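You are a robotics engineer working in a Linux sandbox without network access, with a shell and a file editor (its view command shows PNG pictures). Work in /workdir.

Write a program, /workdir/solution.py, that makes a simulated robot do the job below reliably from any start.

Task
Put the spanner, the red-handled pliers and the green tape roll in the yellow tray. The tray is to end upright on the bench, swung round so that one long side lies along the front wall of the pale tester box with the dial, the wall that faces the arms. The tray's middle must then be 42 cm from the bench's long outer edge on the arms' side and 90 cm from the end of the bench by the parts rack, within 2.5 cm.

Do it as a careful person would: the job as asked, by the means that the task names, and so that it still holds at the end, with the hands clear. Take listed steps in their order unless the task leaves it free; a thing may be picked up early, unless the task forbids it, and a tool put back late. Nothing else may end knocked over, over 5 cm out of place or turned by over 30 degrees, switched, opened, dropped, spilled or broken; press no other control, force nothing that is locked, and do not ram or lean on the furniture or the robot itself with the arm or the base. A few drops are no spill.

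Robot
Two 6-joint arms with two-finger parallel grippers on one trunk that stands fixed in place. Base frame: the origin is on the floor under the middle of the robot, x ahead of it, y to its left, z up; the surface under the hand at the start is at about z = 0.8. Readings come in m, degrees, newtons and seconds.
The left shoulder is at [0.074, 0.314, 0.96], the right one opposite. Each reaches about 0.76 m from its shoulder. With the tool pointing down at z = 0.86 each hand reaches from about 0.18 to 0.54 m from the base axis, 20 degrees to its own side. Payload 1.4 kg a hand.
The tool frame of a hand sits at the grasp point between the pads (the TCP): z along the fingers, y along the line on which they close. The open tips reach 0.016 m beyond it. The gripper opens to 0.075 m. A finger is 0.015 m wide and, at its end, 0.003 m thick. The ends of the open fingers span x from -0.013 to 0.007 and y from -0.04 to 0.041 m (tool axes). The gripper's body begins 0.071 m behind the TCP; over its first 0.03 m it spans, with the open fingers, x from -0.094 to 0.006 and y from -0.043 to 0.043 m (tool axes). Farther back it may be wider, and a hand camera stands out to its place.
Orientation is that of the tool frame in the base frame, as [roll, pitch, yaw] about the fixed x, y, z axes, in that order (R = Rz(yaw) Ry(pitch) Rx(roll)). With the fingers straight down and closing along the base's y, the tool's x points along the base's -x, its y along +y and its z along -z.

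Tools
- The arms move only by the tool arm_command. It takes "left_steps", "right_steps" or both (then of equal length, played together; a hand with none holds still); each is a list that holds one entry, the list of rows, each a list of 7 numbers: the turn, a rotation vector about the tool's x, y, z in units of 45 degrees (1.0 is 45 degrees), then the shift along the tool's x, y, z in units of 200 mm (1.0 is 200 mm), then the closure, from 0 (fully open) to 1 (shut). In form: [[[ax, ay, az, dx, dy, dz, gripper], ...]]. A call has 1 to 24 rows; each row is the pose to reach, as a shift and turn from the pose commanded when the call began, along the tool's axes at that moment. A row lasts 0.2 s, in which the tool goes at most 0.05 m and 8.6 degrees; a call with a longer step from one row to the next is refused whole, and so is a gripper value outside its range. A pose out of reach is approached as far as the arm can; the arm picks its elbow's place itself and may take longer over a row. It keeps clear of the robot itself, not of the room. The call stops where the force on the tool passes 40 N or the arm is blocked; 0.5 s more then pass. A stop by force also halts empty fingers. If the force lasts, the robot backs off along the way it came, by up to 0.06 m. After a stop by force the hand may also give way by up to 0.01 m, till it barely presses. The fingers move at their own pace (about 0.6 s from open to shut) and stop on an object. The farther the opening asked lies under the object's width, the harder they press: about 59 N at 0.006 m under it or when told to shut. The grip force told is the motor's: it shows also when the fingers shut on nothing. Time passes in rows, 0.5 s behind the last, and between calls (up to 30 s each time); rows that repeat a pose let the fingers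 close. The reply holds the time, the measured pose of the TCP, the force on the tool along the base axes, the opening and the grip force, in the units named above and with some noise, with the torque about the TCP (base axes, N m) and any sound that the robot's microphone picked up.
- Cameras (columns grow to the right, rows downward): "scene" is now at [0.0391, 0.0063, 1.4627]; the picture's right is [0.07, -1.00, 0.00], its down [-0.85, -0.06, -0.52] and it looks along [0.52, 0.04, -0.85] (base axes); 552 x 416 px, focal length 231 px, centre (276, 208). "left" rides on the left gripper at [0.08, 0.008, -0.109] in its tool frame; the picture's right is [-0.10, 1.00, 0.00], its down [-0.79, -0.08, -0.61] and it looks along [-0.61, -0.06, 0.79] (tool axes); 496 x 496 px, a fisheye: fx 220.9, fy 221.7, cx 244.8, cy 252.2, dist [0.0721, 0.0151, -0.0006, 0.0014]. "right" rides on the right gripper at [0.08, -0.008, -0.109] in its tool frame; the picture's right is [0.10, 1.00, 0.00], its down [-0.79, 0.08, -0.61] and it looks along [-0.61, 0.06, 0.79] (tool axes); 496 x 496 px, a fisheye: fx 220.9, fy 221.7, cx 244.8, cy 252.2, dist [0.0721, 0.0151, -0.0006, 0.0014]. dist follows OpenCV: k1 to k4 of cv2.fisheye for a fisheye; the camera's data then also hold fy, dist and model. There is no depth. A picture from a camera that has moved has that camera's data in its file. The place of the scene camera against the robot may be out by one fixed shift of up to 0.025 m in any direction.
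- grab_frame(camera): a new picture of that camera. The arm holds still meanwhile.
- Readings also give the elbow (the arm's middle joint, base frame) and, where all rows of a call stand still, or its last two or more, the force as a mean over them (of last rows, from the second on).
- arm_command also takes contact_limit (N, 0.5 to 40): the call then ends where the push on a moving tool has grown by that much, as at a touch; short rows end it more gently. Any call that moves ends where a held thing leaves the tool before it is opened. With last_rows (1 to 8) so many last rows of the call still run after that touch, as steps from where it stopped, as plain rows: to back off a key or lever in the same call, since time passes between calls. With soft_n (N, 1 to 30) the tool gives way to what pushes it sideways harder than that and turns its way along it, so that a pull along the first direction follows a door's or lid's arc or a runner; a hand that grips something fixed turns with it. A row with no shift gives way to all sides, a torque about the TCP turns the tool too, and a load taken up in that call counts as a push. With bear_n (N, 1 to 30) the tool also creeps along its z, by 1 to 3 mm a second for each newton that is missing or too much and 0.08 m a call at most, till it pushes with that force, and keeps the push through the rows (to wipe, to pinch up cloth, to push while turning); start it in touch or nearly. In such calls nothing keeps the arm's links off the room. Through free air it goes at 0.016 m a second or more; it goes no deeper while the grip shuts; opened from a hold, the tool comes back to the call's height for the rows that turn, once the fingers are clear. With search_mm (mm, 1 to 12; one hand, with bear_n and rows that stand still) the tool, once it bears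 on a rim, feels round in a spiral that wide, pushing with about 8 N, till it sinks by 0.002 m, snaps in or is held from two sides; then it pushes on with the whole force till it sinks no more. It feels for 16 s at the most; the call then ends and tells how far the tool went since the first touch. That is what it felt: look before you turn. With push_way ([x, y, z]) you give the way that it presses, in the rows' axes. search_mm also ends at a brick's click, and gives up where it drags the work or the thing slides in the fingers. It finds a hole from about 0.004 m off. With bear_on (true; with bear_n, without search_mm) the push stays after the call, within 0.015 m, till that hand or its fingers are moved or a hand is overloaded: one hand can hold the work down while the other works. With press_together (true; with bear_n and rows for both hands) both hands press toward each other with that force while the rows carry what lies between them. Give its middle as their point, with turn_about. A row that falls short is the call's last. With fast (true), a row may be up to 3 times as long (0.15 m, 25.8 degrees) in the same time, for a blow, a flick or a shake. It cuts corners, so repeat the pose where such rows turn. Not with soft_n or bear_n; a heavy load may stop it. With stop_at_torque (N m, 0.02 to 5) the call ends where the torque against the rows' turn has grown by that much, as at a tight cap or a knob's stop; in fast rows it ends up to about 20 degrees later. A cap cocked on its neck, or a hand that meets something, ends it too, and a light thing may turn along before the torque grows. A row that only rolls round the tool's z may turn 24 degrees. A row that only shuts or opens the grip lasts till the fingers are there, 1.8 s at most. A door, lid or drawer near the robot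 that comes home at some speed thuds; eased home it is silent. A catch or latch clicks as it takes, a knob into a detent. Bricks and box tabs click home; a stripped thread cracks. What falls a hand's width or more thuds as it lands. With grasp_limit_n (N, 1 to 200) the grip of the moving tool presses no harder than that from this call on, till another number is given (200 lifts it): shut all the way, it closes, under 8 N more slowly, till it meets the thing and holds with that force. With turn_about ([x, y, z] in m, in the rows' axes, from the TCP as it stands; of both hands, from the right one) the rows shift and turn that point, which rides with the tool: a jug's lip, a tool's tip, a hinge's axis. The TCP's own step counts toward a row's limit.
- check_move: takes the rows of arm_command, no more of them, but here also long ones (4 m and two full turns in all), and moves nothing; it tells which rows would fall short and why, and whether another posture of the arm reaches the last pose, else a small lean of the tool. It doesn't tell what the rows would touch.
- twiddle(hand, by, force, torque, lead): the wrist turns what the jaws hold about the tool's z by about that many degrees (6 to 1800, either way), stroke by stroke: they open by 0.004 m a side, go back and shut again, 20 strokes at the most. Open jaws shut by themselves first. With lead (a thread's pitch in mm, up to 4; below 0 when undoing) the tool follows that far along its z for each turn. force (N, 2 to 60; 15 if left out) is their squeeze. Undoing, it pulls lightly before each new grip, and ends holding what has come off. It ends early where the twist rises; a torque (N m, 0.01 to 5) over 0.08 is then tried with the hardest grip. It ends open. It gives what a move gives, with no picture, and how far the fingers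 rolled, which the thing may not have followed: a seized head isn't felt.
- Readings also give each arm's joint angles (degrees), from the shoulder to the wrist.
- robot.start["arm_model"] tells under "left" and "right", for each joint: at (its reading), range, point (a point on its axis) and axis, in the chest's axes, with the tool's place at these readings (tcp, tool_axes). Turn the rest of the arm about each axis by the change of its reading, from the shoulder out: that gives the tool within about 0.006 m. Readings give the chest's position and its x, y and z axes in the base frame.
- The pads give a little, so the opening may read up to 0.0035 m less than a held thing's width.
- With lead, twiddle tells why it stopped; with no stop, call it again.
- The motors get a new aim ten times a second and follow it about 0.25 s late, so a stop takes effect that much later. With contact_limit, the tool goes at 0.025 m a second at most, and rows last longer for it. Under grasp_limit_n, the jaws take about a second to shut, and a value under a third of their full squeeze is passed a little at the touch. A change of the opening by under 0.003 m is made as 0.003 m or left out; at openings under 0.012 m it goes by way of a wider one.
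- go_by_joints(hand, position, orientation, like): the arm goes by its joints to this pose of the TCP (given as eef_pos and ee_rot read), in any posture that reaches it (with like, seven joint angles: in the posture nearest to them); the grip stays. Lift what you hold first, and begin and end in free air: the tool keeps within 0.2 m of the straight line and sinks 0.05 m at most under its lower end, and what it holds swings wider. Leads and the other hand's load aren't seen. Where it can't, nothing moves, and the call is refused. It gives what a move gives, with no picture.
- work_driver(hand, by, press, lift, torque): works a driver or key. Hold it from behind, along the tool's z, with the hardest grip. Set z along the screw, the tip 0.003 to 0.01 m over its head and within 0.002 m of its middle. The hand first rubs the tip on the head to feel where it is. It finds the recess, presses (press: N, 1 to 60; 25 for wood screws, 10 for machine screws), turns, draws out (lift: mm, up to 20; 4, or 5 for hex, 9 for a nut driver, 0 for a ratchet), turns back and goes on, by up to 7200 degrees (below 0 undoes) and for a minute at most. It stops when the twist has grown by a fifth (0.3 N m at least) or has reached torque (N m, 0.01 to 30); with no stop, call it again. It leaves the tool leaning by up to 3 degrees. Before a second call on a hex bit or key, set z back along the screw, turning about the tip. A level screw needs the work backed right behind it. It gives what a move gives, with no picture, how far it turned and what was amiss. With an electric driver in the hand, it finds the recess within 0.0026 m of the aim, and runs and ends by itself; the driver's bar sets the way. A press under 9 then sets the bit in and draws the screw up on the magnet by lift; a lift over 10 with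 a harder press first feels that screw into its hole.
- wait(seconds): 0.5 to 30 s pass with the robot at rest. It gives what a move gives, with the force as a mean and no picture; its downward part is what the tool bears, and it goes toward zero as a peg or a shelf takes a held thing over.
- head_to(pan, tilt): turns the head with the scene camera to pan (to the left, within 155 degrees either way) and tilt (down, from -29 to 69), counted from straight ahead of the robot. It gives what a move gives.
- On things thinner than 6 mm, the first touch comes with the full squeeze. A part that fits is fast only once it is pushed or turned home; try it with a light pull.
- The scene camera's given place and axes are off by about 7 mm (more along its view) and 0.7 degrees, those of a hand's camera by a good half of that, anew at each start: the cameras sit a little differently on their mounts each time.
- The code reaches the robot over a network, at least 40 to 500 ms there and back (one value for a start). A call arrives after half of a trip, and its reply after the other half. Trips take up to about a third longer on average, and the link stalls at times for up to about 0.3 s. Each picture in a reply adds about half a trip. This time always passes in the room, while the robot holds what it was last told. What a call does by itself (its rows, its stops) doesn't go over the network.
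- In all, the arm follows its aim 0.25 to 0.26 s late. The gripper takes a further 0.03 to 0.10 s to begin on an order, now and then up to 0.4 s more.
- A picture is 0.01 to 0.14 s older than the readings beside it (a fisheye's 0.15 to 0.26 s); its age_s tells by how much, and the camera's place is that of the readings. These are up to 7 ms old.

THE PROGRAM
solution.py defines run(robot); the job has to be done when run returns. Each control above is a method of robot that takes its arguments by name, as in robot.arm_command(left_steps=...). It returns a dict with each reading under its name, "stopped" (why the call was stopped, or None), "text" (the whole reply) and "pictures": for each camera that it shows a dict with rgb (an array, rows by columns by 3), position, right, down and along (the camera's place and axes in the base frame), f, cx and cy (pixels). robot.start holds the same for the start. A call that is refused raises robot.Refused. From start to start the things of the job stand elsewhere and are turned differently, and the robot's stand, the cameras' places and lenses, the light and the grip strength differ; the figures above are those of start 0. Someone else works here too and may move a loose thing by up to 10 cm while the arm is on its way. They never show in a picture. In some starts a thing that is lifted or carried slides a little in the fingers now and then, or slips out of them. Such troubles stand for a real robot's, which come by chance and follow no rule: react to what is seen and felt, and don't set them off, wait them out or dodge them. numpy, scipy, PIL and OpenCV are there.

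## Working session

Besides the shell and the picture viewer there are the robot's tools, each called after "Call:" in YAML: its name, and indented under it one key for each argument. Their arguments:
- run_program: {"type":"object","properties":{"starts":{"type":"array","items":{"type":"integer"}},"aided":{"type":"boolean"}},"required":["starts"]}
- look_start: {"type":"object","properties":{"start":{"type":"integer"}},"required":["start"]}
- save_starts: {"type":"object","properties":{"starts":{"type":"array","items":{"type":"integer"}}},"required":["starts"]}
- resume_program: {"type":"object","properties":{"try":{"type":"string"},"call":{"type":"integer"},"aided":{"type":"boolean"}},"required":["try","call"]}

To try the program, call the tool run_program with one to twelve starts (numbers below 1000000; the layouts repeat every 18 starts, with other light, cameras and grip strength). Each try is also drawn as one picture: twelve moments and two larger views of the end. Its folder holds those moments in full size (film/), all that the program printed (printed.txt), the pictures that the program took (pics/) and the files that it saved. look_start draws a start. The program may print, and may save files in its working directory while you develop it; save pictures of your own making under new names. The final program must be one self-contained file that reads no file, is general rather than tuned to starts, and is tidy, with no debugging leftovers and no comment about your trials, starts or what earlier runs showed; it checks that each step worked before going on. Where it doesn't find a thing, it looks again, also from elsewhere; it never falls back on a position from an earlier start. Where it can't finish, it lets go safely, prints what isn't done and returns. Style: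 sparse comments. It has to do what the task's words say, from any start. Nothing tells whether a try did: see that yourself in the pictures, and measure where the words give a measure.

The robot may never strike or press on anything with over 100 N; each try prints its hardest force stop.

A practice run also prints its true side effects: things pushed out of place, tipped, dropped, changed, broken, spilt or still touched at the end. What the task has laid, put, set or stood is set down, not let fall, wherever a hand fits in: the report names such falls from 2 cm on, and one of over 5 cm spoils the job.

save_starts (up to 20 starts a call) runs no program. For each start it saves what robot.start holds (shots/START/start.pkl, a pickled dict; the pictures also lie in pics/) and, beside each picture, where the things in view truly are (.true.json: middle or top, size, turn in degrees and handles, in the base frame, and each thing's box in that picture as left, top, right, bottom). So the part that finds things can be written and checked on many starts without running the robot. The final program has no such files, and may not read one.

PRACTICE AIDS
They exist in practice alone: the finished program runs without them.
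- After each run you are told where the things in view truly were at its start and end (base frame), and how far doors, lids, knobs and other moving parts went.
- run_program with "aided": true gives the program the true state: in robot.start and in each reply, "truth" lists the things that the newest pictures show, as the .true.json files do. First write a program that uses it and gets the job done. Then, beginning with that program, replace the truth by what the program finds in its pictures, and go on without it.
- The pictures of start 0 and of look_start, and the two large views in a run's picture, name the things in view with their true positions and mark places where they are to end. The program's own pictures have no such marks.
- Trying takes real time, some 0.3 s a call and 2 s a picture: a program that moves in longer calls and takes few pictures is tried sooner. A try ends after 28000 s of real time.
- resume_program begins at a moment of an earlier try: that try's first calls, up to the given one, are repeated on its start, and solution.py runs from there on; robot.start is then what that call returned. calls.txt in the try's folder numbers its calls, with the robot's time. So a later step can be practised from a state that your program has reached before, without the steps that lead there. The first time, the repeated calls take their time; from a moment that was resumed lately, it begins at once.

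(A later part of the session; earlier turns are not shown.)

View /workdir/v/a.png

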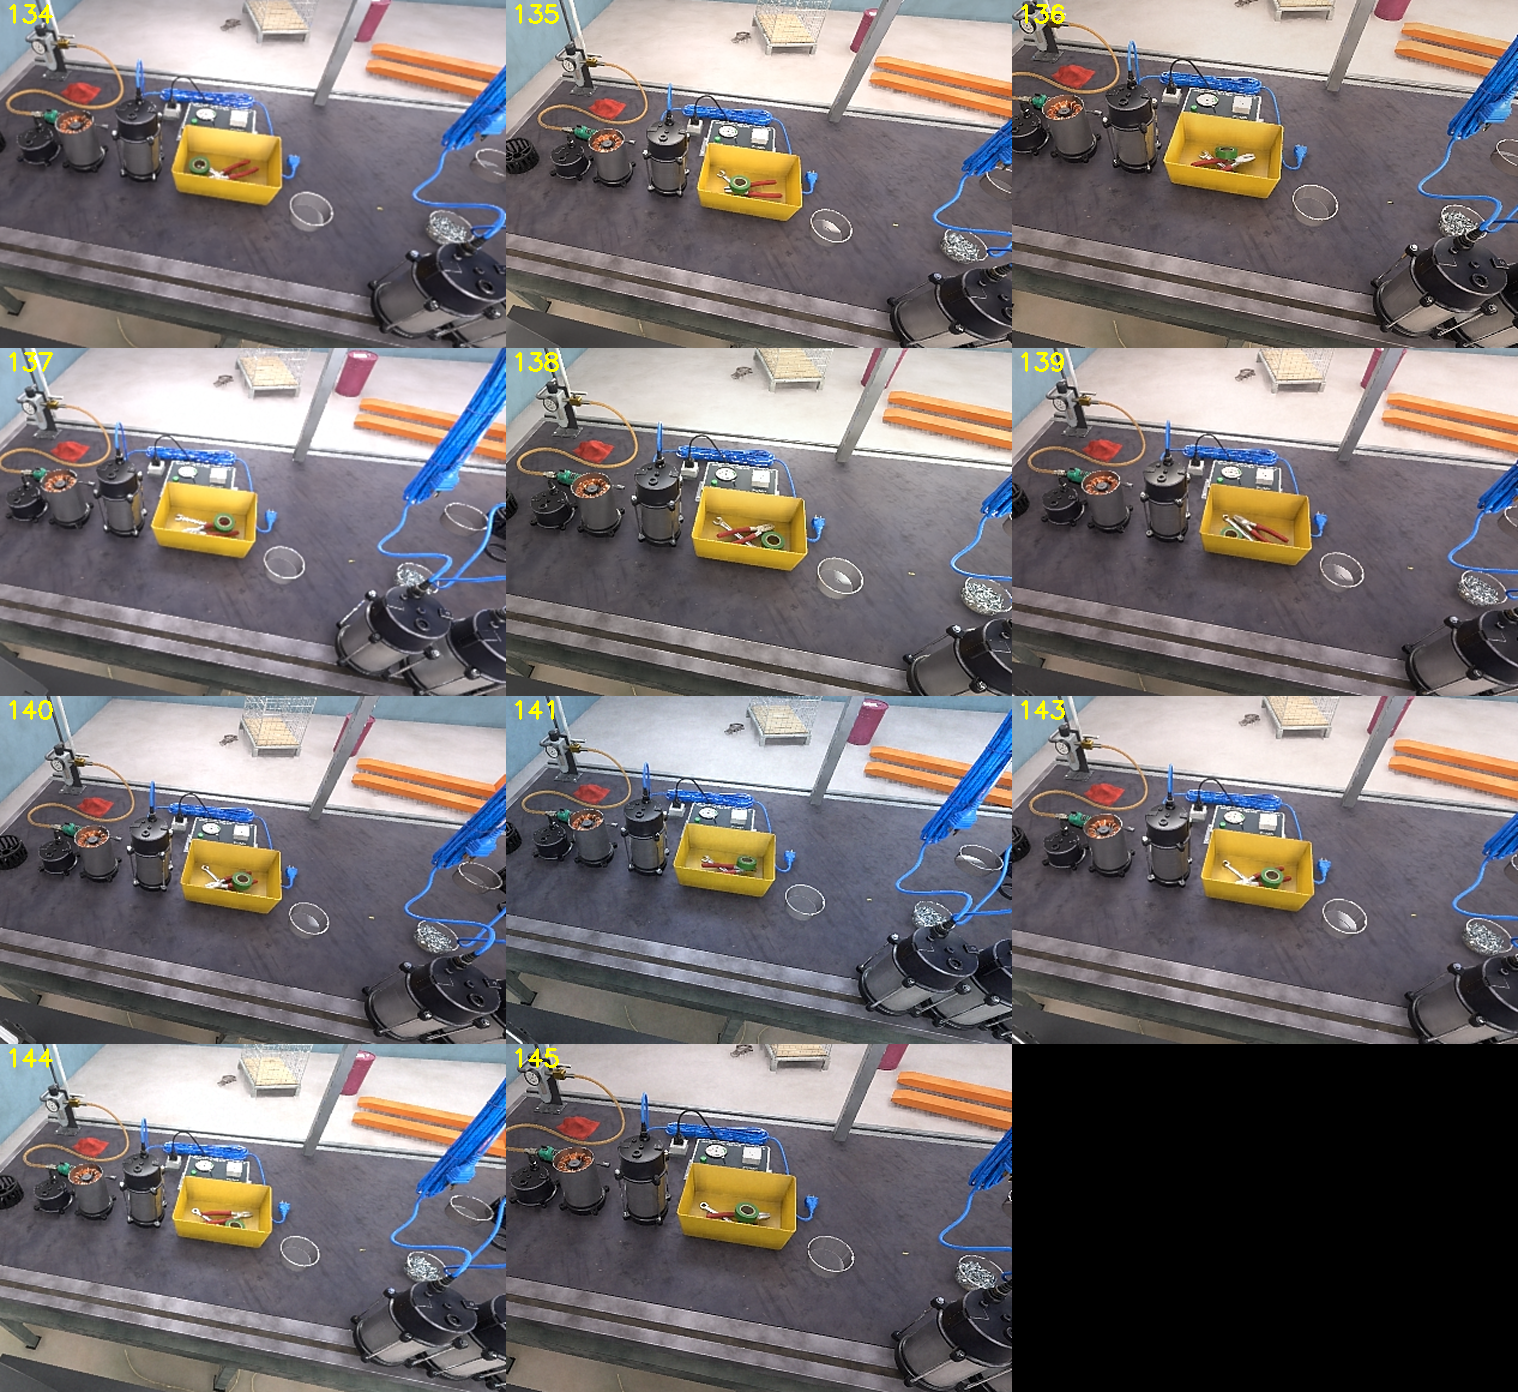

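Call:
run_program:
  starts: [146,147,149,150,151,152,153,154,155,156,157,158]

```text
start 146: the program ran to its end; ended at 440 s after 178 calls; force stops 0; side effects: none; picture: runs/036_start146/film.png
truly, at the start (base frame, m): spanner middle [0.43, 0.353, 0.804], turned 143.0 degrees; parts tray middle [0.47, -0.03, 0.845], turned -65.0 degrees; pliers middle [0.38, 0.201, 0.808], turned -2.0 degrees; insulating tape middle [0.407, -0.27, 0.809], turned 43.0 degrees; long bolt middle [0.368, -0.397, 0.893], turned -86.0 degrees; long bolt middle [0.275, -0.404, 0.893], turned -86.0 degrees; finished motor middle [0.325, -0.447, 0.875], turned -86.0 degrees; tub at the bench end middle [0.54, -0.27, 0.821], turned -90.0 degrees; motor cover middle [0.325, -0.447, 0.996], turned -86.0 degrees; long bolt middle [0.573, 0.247, 0.898], turned -90.0 degrees; pump cord middle [0.475, -0.452, 1.021]; long bolt middle [0.573, 0.153, 0.898], turned -90.0 degrees; open motor middle [0.62, 0.38, 0.875], turned -90.0 degrees; waiting motor middle [0.62, 0.2, 0.875], turned -90.0 degrees; motor cover middle [0.62, 0.2, 0.996], turned -90.0 degrees; long bolt middle [0.667, 0.153, 0.898], turned -90.0 degrees
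truly, at the end (base frame, m): spanner middle [0.65, -0.025, 0.808], turned -128.0 degrees; parts tray middle [0.645, -0.043, 0.845], turned -90.0 degrees; pliers middle [0.626, -0.068, 0.817], turned -66.0 degrees; insulating tape middle [0.686, -0.035, 0.817], turned 11.0 degrees; motor cover middle [0.325, -0.447, 0.996], turned -86.0 degrees; long bolt middle [0.275, -0.404, 0.893], turned -86.0 degrees; long bolt middle [0.282, -0.497, 0.893], turned -86.0 degrees; long bolt middle [0.27, -0.538, 0.893], turned -82.0 degrees; motor cover middle [0.323, -0.578, 0.996], turned -82.0 degrees; finished motor middle [0.325, -0.447, 0.875], turned -86.0 degrees; long bolt middle [0.368, -0.397, 0.893], turned -86.0 degrees; long bolt middle [0.283, -0.631, 0.893], turned -82.0 degrees; long bolt middle [0.271, -0.654, 0.893], turned -93.0 degrees; finished motor middle [0.323, -0.578, 0.875], turned -82.0 degrees; motor cover middle [0.315, -0.703, 0.996], turned -93.0 degrees; pump cord middle [0.475, -0.452, 1.021]
truly, parts that move: tester switch turns from 0 (shut) to 44 (open) degrees: -0 at the start, -0 to -0 on the way, -0 at the end; test button slides from 0 (shut) to 4 (open) mm: -0 at the start, -0 to -0 on the way, -0 at the end
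Setback: the fingers missed the pliers.

start 147: the program ran to its end; ended at 401 s after 164 calls; force stops 0; side effects: none; picture: runs/036_start147/film.png
truly, at the start (base frame, m): spanner middle [0.514, 0.352, 0.804], turned -99.0 degrees; parts tray middle [0.52, 0.02, 0.845], turned -65.0 degrees; pliers middle [0.375, 0.243, 0.808], turned -14.0 degrees; insulating tape middle [0.362, -0.286, 0.809], turned -102.0 degrees; bench end top [0.87, 0.27, 0.8], turned -90.0 degrees; long bolt middle [0.418, -0.347, 0.893], turned -86.0 degrees; tub at the bench end middle [0.59, -0.22, 0.821], turned -90.0 degrees; finished motor middle [0.375, -0.397, 0.875], turned -86.0 degrees; pump cord middle [0.525, -0.402, 1.021]; long bolt middle [0.325, -0.354, 0.893], turned -86.0 degrees; motor cover middle [0.375, -0.397, 0.996], turned -86.0 degrees; long bolt middle [0.32, -0.488, 0.893], turned -82.0 degrees; finished motor middle [0.373, -0.528, 0.875], turned -82.0 degrees; motor cover middle [0.373, -0.528, 0.996], turned -82.0 degrees; pump cord middle [0.554, -0.567, 0.987]; screw tub middle [0.611, -0.558, 0.817], turned -90.0 degrees
truly, at the end (base frame, m): spanner middle [0.692, 0.03, 0.808], turned 59.0 degrees; parts tray middle [0.697, 0.008, 0.845], turned -90.0 degrees; pliers middle [0.705, -0.009, 0.814], turned -73.0 degrees; insulating tape middle [0.706, -0.014, 0.83], turned 48.0 degrees; motor cover middle [0.375, -0.397, 0.996], turned -86.0 degrees; long bolt middle [0.332, -0.447, 0.893], turned -86.0 degrees; long bolt middle [0.32, -0.488, 0.893], turned -82.0 degrees; long bolt middle [0.325, -0.354, 0.893], turned -86.0 degrees; motor cover middle [0.373, -0.528, 0.996], turned -82.0 degrees; long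 bolt middle [0.333, -0.581, 0.893], turned -82.0 degrees; finished motor middle [0.375, -0.397, 0.875], turned -86.0 degrees; long bolt middle [0.321, -0.604, 0.893], turned -93.0 degrees; long bolt middle [0.413, -0.475, 0.893], turned -82.0 degrees; finished motor middle [0.373, -0.528, 0.875], turned -82.0 degrees; long bolt middle [0.418, -0.347, 0.893], turned -86.0 degrees; motor cover middle [0.365, -0.653, 0.996], turned -93.0 degrees
truly, parts that move: tester switch turns from 0 (shut) to 44 (open) degrees: -0 at the start, -0 to -0 on the way, -0 at the end; test button slides from 0 (shut) to 4 (open) mm: -0 at the start, -0 to -0 on the way, -0 at the end

start 149: the program ran to its end; ended at 458 s after 162 calls; force stops 0; side effects: none; picture: runs/036_start149/film.png
truly, at the start (base frame, m): spanner middle [0.472, 0.439, 0.804], turned -129.0 degrees; parts tray middle [0.52, 0.02, 0.845], turned -65.0 degrees; pliers middle [0.466, 0.249, 0.808], turned -2.0 degrees; insulating tape middle [0.407, -0.224, 0.809], turned -56.0 degrees; bench end top [0.87, 0.27, 0.8], turned -90.0 degrees; long bolt middle [0.418, -0.347, 0.893], turned -86.0 degrees; tub at the bench end middle [0.59, -0.22, 0.821], turned -90.0 degrees; finished motor middle [0.375, -0.397, 0.875], turned -86.0 degrees; pump cord middle [0.525, -0.402, 1.021]; long bolt middle [0.325, -0.354, 0.893], turned -86.0 degrees; motor cover middle [0.375, -0.397, 0.996], turned -86.0 degrees; finished motor middle [0.373, -0.528, 0.875], turned -82.0 degrees; motor cover middle [0.373, -0.528, 0.996], turned -82.0 degrees; pump cord middle [0.554, -0.567, 0.987]; screw tub middle [0.611, -0.558, 0.817], turned -90.0 degrees; waiting motor's plug middle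 [0.782, -0.19, 0.812], turned -91.0 degrees
truly, at the end (base frame, m): spanner middle [0.701, -0.009, 0.808], turned 122.0 degrees; parts tray middle [0.695, 0.009, 0.845], turned -90.0 degrees; pliers middle [0.689, -0.002, 0.818], turned -120.0 degrees; insulating tape middle [0.709, -0.008, 0.834], turned -104.0 degrees; motor cover middle [0.375, -0.397, 0.996], turned -86.0 degrees; long bolt middle [0.32, -0.488, 0.893], turned -82.0 degrees; long bolt middle [0.332, -0.447, 0.893], turned -86.0 degrees; long bolt middle [0.325, -0.354, 0.893], turned -86.0 degrees; motor cover middle [0.373, -0.528, 0.996], turned -82.0 degrees; long bolt middle [0.333, -0.581, 0.893], turned -82.0 degrees; long bolt middle [0.321, -0.604, 0.893], turned -93.0 degrees; finished motor middle [0.375, -0.397, 0.875], turned -86.0 degrees; long bolt middle [0.413, -0.475, 0.893], turned -82.0 degrees; finished motor middle [0.373, -0.528, 0.875], turned -82.0 degrees; motor cover middle [0.365, -0.653, 0.996], turned -93.0 degrees; long bolt middle [0.418, -0.347, 0.893], turned -86.0 degrees
truly, parts that move: tester switch turns from 0 (shut) to 44 (open) degrees: -0 at the start, -0 to -0 on the way, -0 at the end; test button slides from 0 (shut) to 4 (open) mm: -0 at the start, -0 to -0 on the way, -0 at the end
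Setback: the hand camera does not show the spanner.

start 150: the program ran to its end; ended at 388 s after 144 calls; force stops 0; side effects: none; picture: runs/036_start150/film.png
truly, at the start (base frame, m): spanner middle [0.449, 0.426, 0.804], turned -133.0 degrees; parts tray middle [0.47, -0.03, 0.845], turned -65.0 degrees; pliers middle [0.351, 0.208, 0.808], turned -179.0 degrees; insulating tape middle [0.378, -0.3, 0.809], turned 132.0 degrees; bench end top [0.82, 0.22, 0.8], turned -90.0 degrees; long bolt middle [0.368, -0.397, 0.893], turned -86.0 degrees; long bolt middle [0.275, -0.404, 0.893], turned -86.0 degrees; tub at the bench end middle [0.54, -0.27, 0.821], turned -90.0 degrees; finished motor middle [0.325, -0.447, 0.875], turned -86.0 degrees; long bolt middle [0.573, 0.247, 0.898], turned -90.0 degrees; motor cover middle [0.325, -0.447, 0.996], turned -86.0 degrees; pump cord middle [0.475, -0.452, 1.021]; long bolt middle [0.573, 0.153, 0.898], turned -90.0 degrees; open motor middle [0.62, 0.38, 0.875], turned -90.0 degrees; waiting motor middle [0.62, 0.2, 0.875], turned -90.0 degrees; motor cover middle [0.62, 0.2, 0.996], turned -90.0 degrees
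truly, at the end (base frame, m): spanner middle [0.64, -0.015, 0.808], turned -133.0 degrees; parts tray middle [0.642, -0.04, 0.845], turned -90.0 degrees; pliers middle [0.637, -0.051, 0.814], turned 109.0 degrees; insulating tape middle [0.627, -0.084, 0.833], turned 41.0 degrees; motor cover middle [0.325, -0.447, 0.996], turned -86.0 degrees; long bolt middle [0.275, -0.404, 0.893], turned -86.0 degrees; long bolt middle [0.282, -0.497, 0.893], turned -86.0 degrees; long bolt middle [0.27, -0.538, 0.893], turned -82.0 degrees; motor cover middle [0.323, -0.578, 0.996], turned -82.0 degrees; finished motor middle [0.325, -0.447, 0.875], turned -86.0 degrees; long bolt middle [0.368, -0.397, 0.893], turned -86.0 degrees; finished motor middle [0.323, -0.578, 0.875], turned -82.0 degrees; pump cord middle [0.475, -0.452, 1.021]; long bolt middle [0.271, -0.654, 0.893], turned -93.0 degrees; motor cover middle [0.315, -0.703, 0.996], turned -93.0 degrees; finished motor middle [0.315, -0.703, 0.875], turned -93.0 degrees
truly, parts that move: tester switch turns from 0 (shut) to 44 (open) degrees: -0 at the start, -0 to -0 on the way, -0 at the end; test button slides from 0 (shut) to 4 (open) mm: -0 at the start, -0 to -0 on the way, -0 at the end

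start 151: the simulator could not run this start; take another

start 152: the program ran to its end; ended at 427 s after 170 calls; force stops 0; side effects: none; picture: runs/036_start152/film.png
truly, at the start (base frame, m): spanner middle [0.397, 0.447, 0.804], turned 113.0 degrees; parts tray middle [0.52, 0.02, 0.845], turned -65.0 degrees; pliers middle [0.432, 0.271, 0.808], turned 148.0 degrees; insulating tape middle [0.342, -0.265, 0.809], turned -101.0 degrees; bench end top [0.87, 0.27, 0.8], turned -90.0 degrees; long bolt middle [0.418, -0.347, 0.893], turned -86.0 degrees; tub at the bench end middle [0.59, -0.22, 0.821], turned -90.0 degrees; finished motor middle [0.375, -0.397, 0.875], turned -86.0 degrees; pump cord middle [0.525, -0.402, 1.021]; motor cover middle [0.375, -0.397, 0.996], turned -86.0 degrees; long bolt middle [0.325, -0.354, 0.893], turned -86.0 degrees; long bolt middle [0.623, 0.297, 0.898], turned -90.0 degrees; long bolt middle [0.623, 0.203, 0.898], turned -90.0 degrees; finished motor middle [0.373, -0.528, 0.875], turned -82.0 degrees; motor cover middle [0.373, -0.528, 0.996], turned -82.0 degrees; waiting motor middle [0.67, 0.25, 0.875], turned -90.0 degrees
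truly, at the end (base frame, m): spanner middle [0.692, 0.02, 0.808], turned -118.0 degrees; parts tray middle [0.697, 0.008, 0.845], turned -90.0 degrees; pliers middle [0.72, -0.01, 0.814], turned 111.0 degrees; insulating tape middle [0.731, 0.028, 0.825], turned 128.0 degrees; motor cover middle [0.375, -0.397, 0.996], turned -86.0 degrees; long bolt middle [0.32, -0.488, 0.893], turned -82.0 degrees; long bolt middle [0.332, -0.447, 0.893], turned -86.0 degrees; motor cover middle [0.373, -0.528, 0.996], turned -82.0 degrees; long bolt middle [0.325, -0.354, 0.893], turned -86.0 degrees; long bolt middle [0.333, -0.581, 0.893], turned -82.0 degrees; long bolt middle [0.321, -0.604, 0.893], turned -93.0 degrees; finished motor middle [0.375, -0.397, 0.875], turned -86.0 degrees; long bolt middle [0.413, -0.475, 0.893], turned -82.0 degrees; finished motor middle [0.373, -0.528, 0.875], turned -82.0 degrees; motor cover middle [0.365, -0.653, 0.996], turned -93.0 degrees; long bolt middle [0.418, -0.347, 0.893], turned -86.0 degrees
truly, parts that move: tester switch turns from 0 (shut) to 44 (open) degrees: -0 at the start, -0 to -0 on the way, -0 at the end; test button slides from 0 (shut) to 4 (open) mm: -0 at the start, -0 to -0 on the way, -0 at the end

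start 153: the program ran to its end; ended at 396 s after 165 calls; force stops 0; side effects: none; picture: runs/036_start153/film.png
truly, at the start (base frame, m): spanner middle [0.348, 0.372, 0.804], turned 17.0 degrees; parts tray middle [0.47, -0.03, 0.845], turned -65.0 degrees; pliers middle [0.383, 0.214, 0.808], turned -176.0 degrees; insulating tape middle [0.29, -0.288, 0.809], turned 82.0 degrees; bench end top [0.82, 0.22, 0.8], turned -90.0 degrees; long bolt middle [0.368, -0.397, 0.893], turned -86.0 degrees; long bolt middle [0.275, -0.404, 0.893], turned -86.0 degrees; finished motor middle [0.325, -0.447, 0.875], turned -86.0 degrees; tub at the bench end middle [0.54, -0.27, 0.821], turned -90.0 degrees; motor cover middle [0.325, -0.447, 0.996], turned -86.0 degrees; long bolt middle [0.573, 0.247, 0.898], turned -90.0 degrees; pump cord middle [0.475, -0.452, 1.021]; long bolt middle [0.573, 0.153, 0.898], turned -90.0 degrees; open motor middle [0.62, 0.38, 0.875], turned -90.0 degrees; waiting motor middle [0.62, 0.2, 0.875], turned -90.0 degrees; motor cover middle [0.62, 0.2, 0.996], turned -90.0 degrees
truly, at the end (base frame, m): spanner middle [0.642, -0.02, 0.808], turned 51.0 degrees; parts tray middle [0.645, -0.045, 0.845], turned -90.0 degrees; pliers middle [0.641, -0.059, 0.814], turned 112.0 degrees; insulating tape middle [0.668, -0.028, 0.823], turned -132.0 degrees; motor cover middle [0.325, -0.447, 0.996], turned -86.0 degrees; long bolt middle [0.275, -0.404, 0.893], turned -86.0 degrees; long bolt middle [0.282, -0.497, 0.893], turned -86.0 degrees; long bolt middle [0.27, -0.538, 0.893], turned -82.0 degrees; motor cover middle [0.323, -0.578, 0.996], turned -82.0 degrees; finished motor middle [0.325, -0.447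, 0.875], turned -86.0 degrees; long bolt middle [0.368, -0.397, 0.893], turned -86.0 degrees; finished motor middle [0.323, -0.578, 0.875], turned -82.0 degrees; pump cord middle [0.475, -0.452, 1.021]; long bolt middle [0.271, -0.654, 0.893], turned -93.0 degrees; motor cover middle [0.315, -0.703, 0.996], turned -93.0 degrees; finished motor middle [0.315, -0.703, 0.875], turned -93.0 degrees
truly, parts that move: test button slides from 0 (shut) to 4 (open) mm: -0 at the start, -0 to -0 on the way, -0 at the end

start 154: the simulator could not run this start; take another

start 155: the simulator could not run this start; take another

start 156: the program ran to its end; ended at 417 s after 168 calls; force stops 0; side effects: none; picture: runs/036_start156/film.png
truly, at the start (base frame, m): spanner middle [0.335, 0.332, 0.804], turned 2.0 degrees; parts tray middle [0.47, -0.03, 0.845], turned -65.0 degrees; pliers middle [0.421, 0.244, 0.808], turned -5.0 degrees; insulating tape middle [0.408, -0.266, 0.809], turned 177.0 degrees; bench end top [0.82, 0.22, 0.8], turned -90.0 degrees; long bolt middle [0.368, -0.397, 0.893], turned -86.0 degrees; long bolt middle [0.275, -0.404, 0.893], turned -86.0 degrees; finished motor middle [0.325, -0.447, 0.875], turned -86.0 degrees; tub at the bench end middle [0.54, -0.27, 0.821], turned -90.0 degrees; motor cover middle [0.325, -0.447, 0.996], turned -86.0 degrees; long bolt middle [0.573, 0.247, 0.898], turned -90.0 degrees; pump cord middle [0.475, -0.452, 1.021]; long bolt middle [0.573, 0.153, 0.898], turned -90.0 degrees; open motor middle [0.62, 0.38, 0.875], turned -90.0 degrees; waiting motor middle [0.62, 0.2, 0.875], turned -90.0 degrees; motor cover middle [0.62, 0.2, 0.996], turned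 -90.0 degrees
truly, at the end (base frame, m): spanner middle [0.618, -0.024, 0.808], turned -78.0 degrees; parts tray middle [0.644, -0.035, 0.845], turned -90.0 degrees; pliers middle [0.661, -0.051, 0.812], turned -89.0 degrees; insulating tape middle [0.653, -0.007, 0.827], turned -85.0 degrees; motor cover middle [0.325, -0.447, 0.996], turned -86.0 degrees; long bolt middle [0.275, -0.404, 0.893], turned -86.0 degrees; long bolt middle [0.282, -0.497, 0.893], turned -86.0 degrees; long bolt middle [0.27, -0.538, 0.893], turned -82.0 degrees; motor cover middle [0.323, -0.578, 0.996], turned -82.0 degrees; finished motor middle [0.325, -0.447, 0.875], turned -86.0 degrees; long bolt middle [0.368, -0.397, 0.893], turned -86.0 degrees; long bolt middle [0.283, -0.631, 0.893], turned -82.0 degrees; finished motor middle [0.323, -0.578, 0.875], turned -82.0 degrees; long bolt middle [0.271, -0.654, 0.893], turned -93.0 degrees; pump cord middle [0.475, -0.452, 1.021]; motor cover middle [0.315, -0.703, 0.996], turned -93.0 degrees
truly, parts that move: tester switch turns from 0 (shut) to 44 (open) degrees: -0 at the start, -0 to -0 on the way, -0 at the end; test button slides from 0 (shut) to 4 (open) mm: -0 at the start, -0 to -0 on the way, -0 at the end

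start 157: the program ran to its end; ended at 670 s after 218 calls; force stops 0; side effects: none; picture: runs/036_start157/film.png
truly, at the start (base frame, m): spanner middle [0.406, 0.373, 0.804], turned -173.0 degrees; parts tray middle [0.47, -0.03, 0.845], turned -65.0 degrees; pliers middle [0.478, 0.241, 0.808], turned 86.0 degrees; insulating tape middle [0.376, -0.323, 0.809], turned -26.0 degrees; bench end top [0.82, 0.22, 0.8], turned -90.0 degrees; long bolt middle [0.368, -0.397, 0.893], turned -86.0 degrees; long bolt middle [0.275, -0.404, 0.893], turned -86.0 degrees; tub at the bench end middle [0.54, -0.27, 0.821], turned -90.0 degrees; finished motor middle [0.325, -0.447, 0.875], turned -86.0 degrees; long bolt middle [0.573, 0.247, 0.898], turned -90.0 degrees; motor cover middle [0.325, -0.447, 0.996], turned -86.0 degrees; pump cord middle [0.475, -0.452, 1.021]; long bolt middle [0.573, 0.153, 0.898], turned -90.0 degrees; open motor middle [0.62, 0.38, 0.875], turned -90.0 degrees; waiting motor middle [0.62, 0.2, 0.875], turned -90.0 degrees; motor cover middle [0.62, 0.2, 0.996], turned -90.0 degrees
truly, at the end (base frame, m): spanner middle [0.641, -0.012, 0.808], turned -130.0 degrees; parts tray middle [0.643, -0.039, 0.845], turned -90.0 degrees; pliers middle [0.649, -0.066, 0.828], turned -63.0 degrees; insulating tape middle [0.635, -0.093, 0.813], turned -55.0 degrees; motor cover middle [0.325, -0.447, 0.996], turned -86.0 degrees; long bolt middle [0.275, -0.404, 0.893], turned -86.0 degrees; long bolt middle [0.282, -0.497, 0.893], turned -86.0 degrees; long bolt middle [0.27, -0.538, 0.893], turned -82.0 degrees; motor cover middle [0.323, -0.578, 0.996], turned -82.0 degrees; finished motor middle [0.325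, -0.447, 0.875], turned -86.0 degrees; long bolt middle [0.368, -0.397, 0.893], turned -86.0 degrees; finished motor middle [0.323, -0.578, 0.875], turned -82.0 degrees; long bolt middle [0.271, -0.654, 0.893], turned -93.0 degrees; pump cord middle [0.475, -0.452, 1.021]; motor cover middle [0.315, -0.703, 0.996], turned -93.0 degrees; finished motor middle [0.315, -0.703, 0.875], turned -93.0 degrees
truly, parts that move: test button slides from 0 (shut) to 4 (open) mm: -0 at the start, -0 to -0 on the way, -0 at the end; socket bit turns from 0 (shut) to 360 (open) degrees: 0 at the start, 0 to 0 on the way, 0 at the end; tester switch turns from 0 (shut) to 44 (open) degrees: -0 at the start, -0 to -0 on the way, -0 at the end
Setback: the fingers missed the pliers.
Setback: something is in the way of the pliers.
Setback: the pliers first had to be drawn into the open.

start 158: the program ran to its end; ended at 361 s after 148 calls; force stops 0; side effects: none; picture: runs/036_start158/film.png
truly, at the start (base frame, m): spanner middle [0.358, 0.392, 0.804], turned -89.0 degrees; parts tray middle [0.47, -0.03, 0.845], turned -65.0 degrees; pliers middle [0.39, 0.217, 0.808], turned 174.0 degrees; insulating tape middle [0.422, -0.291, 0.809], turned -38.0 degrees; bench end top [0.82, 0.22, 0.8], turned -90.0 degrees; long bolt middle [0.368, -0.397, 0.893], turned -86.0 degrees; long bolt middle [0.275, -0.404, 0.893], turned -86.0 degrees; tub at the bench end middle [0.54, -0.27, 0.821], turned -90.0 degrees; finished motor middle [0.325, -0.447, 0.875], turned -86.0 degrees; long bolt middle [0.573, 0.247, 0.898], turned -90.0 degrees; motor cover middle [0.325, -0.447, 0.996], turned -86.0 degrees; pump cord middle [0.475, -0.452, 1.021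]; long bolt middle [0.573, 0.153, 0.898], turned -90.0 degrees; open motor middle [0.62, 0.38, 0.875], turned -90.0 degrees; waiting motor middle [0.62, 0.2, 0.875], turned -90.0 degrees; motor cover middle [0.62, 0.2, 0.996], turned -90.0 degrees
truly, at the end (base frame, m): spanner middle [0.641, -0.022, 0.808], turned -131.0 degrees; parts tray middle [0.646, -0.044, 0.845], turned -90.0 degrees; pliers middle [0.652, -0.044, 0.815], turned 120.0 degrees; insulating tape middle [0.637, -0.096, 0.827], turned -78.0 degrees; motor cover middle [0.325, -0.447, 0.996], turned -86.0 degrees; long bolt middle [0.275, -0.404, 0.893], turned -86.0 degrees; long bolt middle [0.282, -0.497, 0.893], turned -86.0 degrees; long bolt middle [0.27, -0.538, 0.893], turned -82.0 degrees; motor cover middle [0.323, -0.578, 0.996], turned -82.0 degrees; finished motor middle [0.325, -0.447, 0.875], turned -86.0 degrees; long bolt middle [0.368, -0.397, 0.893], turned -86.0 degrees; long bolt middle [0.283, -0.631, 0.893], turned -82.0 degrees; finished motor middle [0.323, -0.578, 0.875], turned -82.0 degrees; long bolt middle [0.271, -0.654, 0.893], turned -93.0 degrees; pump cord middle [0.475, -0.452, 1.021]; motor cover middle [0.315, -0.703, 0.996], turned -93.0 degrees
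truly, parts that move: tester switch turns from 0 (shut) to 44 (open) degrees: -0 at the start, -0 to -0 on the way, -0 at the end; test button slides from 0 (shut) to 4 (open) mm: -0 at the start, -0 to -0 on the way, -0 at the end
```

```bash
cd /workdir && md5sum solution.py v/final1.py && ls runs | tail -25 && ls runs/036_157* | head -30 && cat runs/036_157*/printed.txt
```

```text
70be4b0d499b63c47d2360640504d605  solution.py
70be4b0d499b63c47d2360640504d605  v/final1.py
032_start132
032_start133
033_start123
033_start131
034_start122
035_start134
035_start135
035_start136
035_start137
035_start138
035_start139
035_start140
035_start141
035_start143
035_start144
035_start145
036_start146
036_start147
036_start149
036_start150
036_start152
036_start153
036_start156
036_start157
036_start158ls: cannot access 'runs/036_157*': No such file or directory
cat: 'runs/036_157*/printed.txt': No such file or directory
```

```bash
cd /workdir && ls runs/036_start157 runs/036_start157/film && ls runs/036_start157/pics | grep png | tr '\n' ' ' && echo && cat runs/036_start157/printed.txt; for s in 146 149; do echo == $s; cat runs/036_start$s/printed.txt; done
```

```text
runs/036_start157:
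calls.txt
film
film.png
pics
printed.txt
solution.py

runs/036_start157/film:
00_0s.png
01_58s.png
02_116s.png
03_162s.png
04_228s.png
05_322s.png
06_398s.png
07_521s.png
08_632s.png
09_642s.png
10_653s.png
11_670s.png
000_left.png 000_right.png 000_scene.png 005_scene.png 006_scene.png 011_left.png 015_scene.png 016_scene.png 022_left.png 028_left.png 034_left.png 042_scene.png 048_scene.png 055_left.png 059_scene.png 066_left.png 070_left.png 074_scene.png 080_left.png 085_left.png 091_left.png 098_scene.png 103_left.png 109_left.png 117_scene.png 123_right.png 129_right.png 133_right.png 140_scene.png 145_scene.png 151_right.png 155_scene.png 160_left.png 165_left.png 176_scene.png 181_left.png 186_left.png 190_left.png 197_left.png 204_scene.png 209_scene.png 214_left.png 217_scene.png 222_scene.png 227_scene.png 229_scene.png 231_scene.png 233_scene.png 235_scene.png 237_scene.png 239_scene.png 241_scene.png 247_scene.png 
Setback: the fingers missed the pliers.
Setback: something is in the way of the pliers.
Setback: the pliers first had to be drawn into the open.
== 146
Setback: the fingers missed the pliers.
== 149
Setback: the hand camera does not show the spanner.
```

View /workdir/runs/036_start157/film.png

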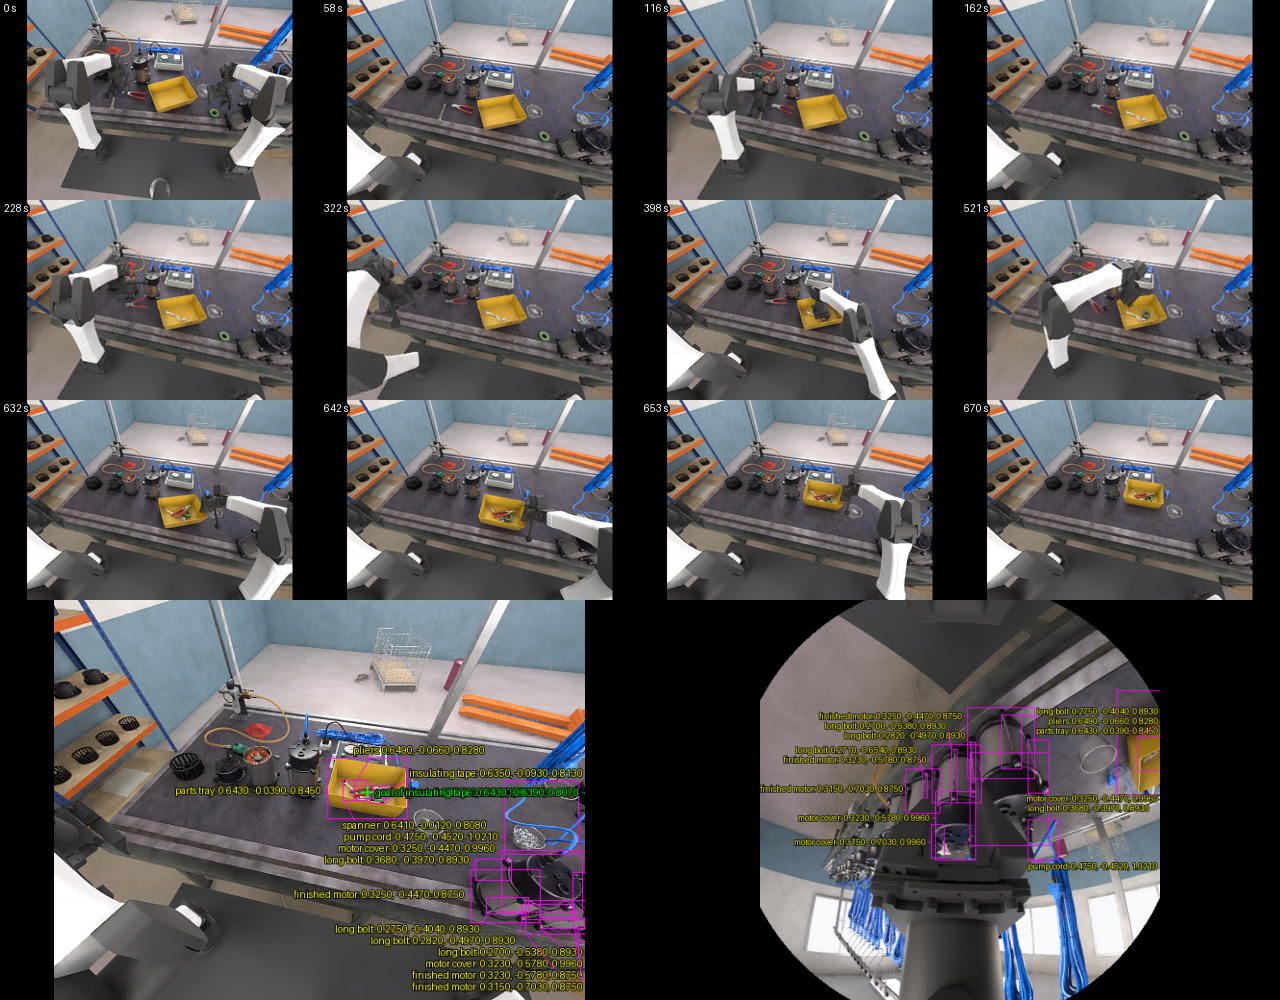

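```bash
cd /workdir && cat > /tmp/cmp.py <<'E'
import sys, json, glob, cv2, numpy as np
def load(p):
    return cv2.imread(p), json.load(open(p.replace('.png','.json')))
for s in sys.argv[1:]:
    d=f'runs/036_start{s}/pics/'
    ps=sorted(glob.glob(d+'*_scene.png'))
    last,jl=load(ps[-1])
    first=None
    for p in ps[1:]:
        im,j=load(p)
        if np.allclose(j['along'],jl['along'],atol=0.004):
            first=im; fp=p; break
    print(s,fp,ps[-1])
    df=cv2.absdiff(cv2.GaussianBlur(first,(3,3),0),cv2.GaussianBlur(last,(3,3),0))
    df=np.clip(df.astype(int)*4,0,255).astype(np.uint8)
    rows=[cv2.resize(x[90:330,60:552],None,fx=2.2,fy=2.2,interpolation=cv2.INTER_CUBIC) for x in (first,last,df)]
    cv2.imwrite(f'/tmp/cmp_{s}.png',np.vstack(rows))
E
python3 /tmp/cmp.py 157 146 149; cat runs/036_start157/calls.txt | cut -c1-200 | sed -n 55,120p
```

```text
157 runs/036_start157/pics/005_scene.png runs/036_start157/pics/247_scene.png
146 runs/036_start146/pics/005_scene.png runs/036_start146/pics/203_scene.png
149 runs/036_start149/pics/006_scene.png runs/036_start149/pics/185_scene.png
55 205.1 s wait
56 205.4 s grab_frame
57 212.9 s arm_command
58 214.1 s arm_command
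59 214.4 s grab_frame
60 217.5 s arm_command
61 223.3 s arm_command
62 228.4 s arm_command
63 229.7 s wait
64 230.0 s grab_frame
65 234.9 s arm_command
66 236.7 s arm_command
67 238.2 s arm_command
68 239.4 s wait
69 239.8 s grab_frame
70 244.7 s arm_command
71 246.3 s arm_command
72 247.9 s arm_command
73 249.2 s wait
74 249.5 s grab_frame
75 255.6 s arm_command
76 257.4 s arm_command
77 260.0 s arm_command
78 261.4 s arm_command
79 265.9 s arm_command
80 266.2 s grab_frame
81 288.1 s arm_command
82 291.3 s arm_command
83 292.6 s wait
84 292.9 s grab_frame
85 297.0 s arm_command
86 302.8 s arm_command
87 304.4 s arm_command
88 305.8 s wait
89 306.1 s grab_frame
90 310.9 s arm_command
91 313.4 s arm_command
92 315.1 s arm_command
93 316.5 s arm_command
94 322.4 s arm_command
95 325.2 s arm_command
96 325.5 s grab_frame
97 346.0 s arm_command
98 351.8 s arm_command
99 355.8 s arm_command
100 357.1 s wait
101 357.4 s grab_frame
102 361.7 s arm_command
103 363.9 s arm_command
104 365.4 s arm_command
105 366.6 s wait
106 366.9 s grab_frame
107 370.7 s arm_command
108 372.3 s arm_command
109 373.6 s wait
110 373.9 s grab_frame
111 376.1 s arm_command
112 378.7 s arm_command
113 379.9 s arm_command
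114 383.6 s arm_command
115 384.8 s arm_command
116 385.1 s grab_frame
117 389.1 s arm_command
118 392.7 s arm_command
119 395.9 s arm_command
120 397.6 s arm_command
```

View /tmp/cmp_157.png

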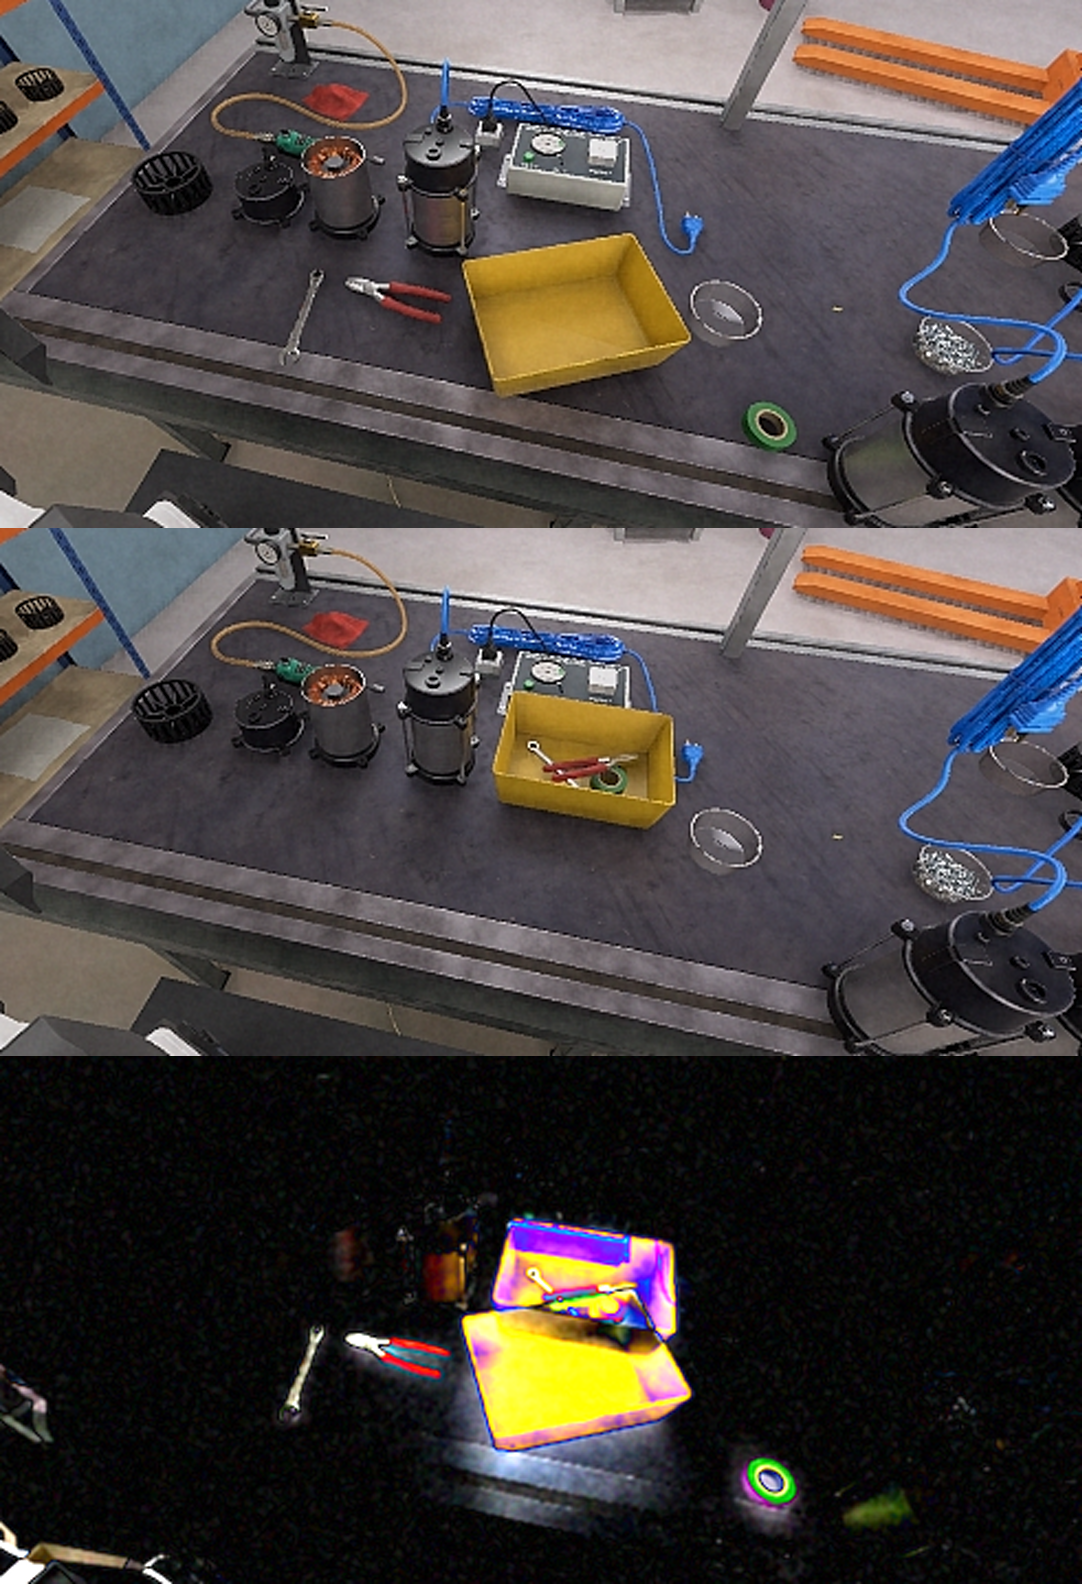

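```bash
cd /workdir && cat > /tmp/cmp2.py <<'E'
import sys, json, glob, cv2, numpy as np
def load(p):
    return cv2.imread(p), json.load(open(p.replace('.png','.json')))
def row(s):
    d=f'runs/036_start{s}/pics/'
    ps=sorted(glob.glob(d+'*_scene.png'))
    last,jl=load(ps[-1])
    for p in ps[1:]:
        first,j=load(p)
        if np.allclose(j['along'],jl['along'],atol=0.004): break
    df=cv2.absdiff(cv2.GaussianBlur(first,(3,3),0),cv2.GaussianBlur(last,(3,3),0))
    df=np.clip(df.astype(int)*4,0,255).astype(np.uint8)
    r=np.hstack([cv2.resize(x[80:330,40:552],None,fx=1.45,fy=1.45,interpolation=cv2.INTER_CUBIC) for x in (last,df)])
    cv2.putText(r,str(s),(8,24),0,0.8,(0,255,255),2)
    return r
cv2.imwrite('/tmp/cmpA.png',np.vstack([row(s) for s in (146,147,149,150)]))
cv2.imwrite('/tmp/cmpB.png',np.vstack([row(s) for s in (152,153,156,158)]))
E
python3 /tmp/cmp2.py
```

```text
(no output)
```

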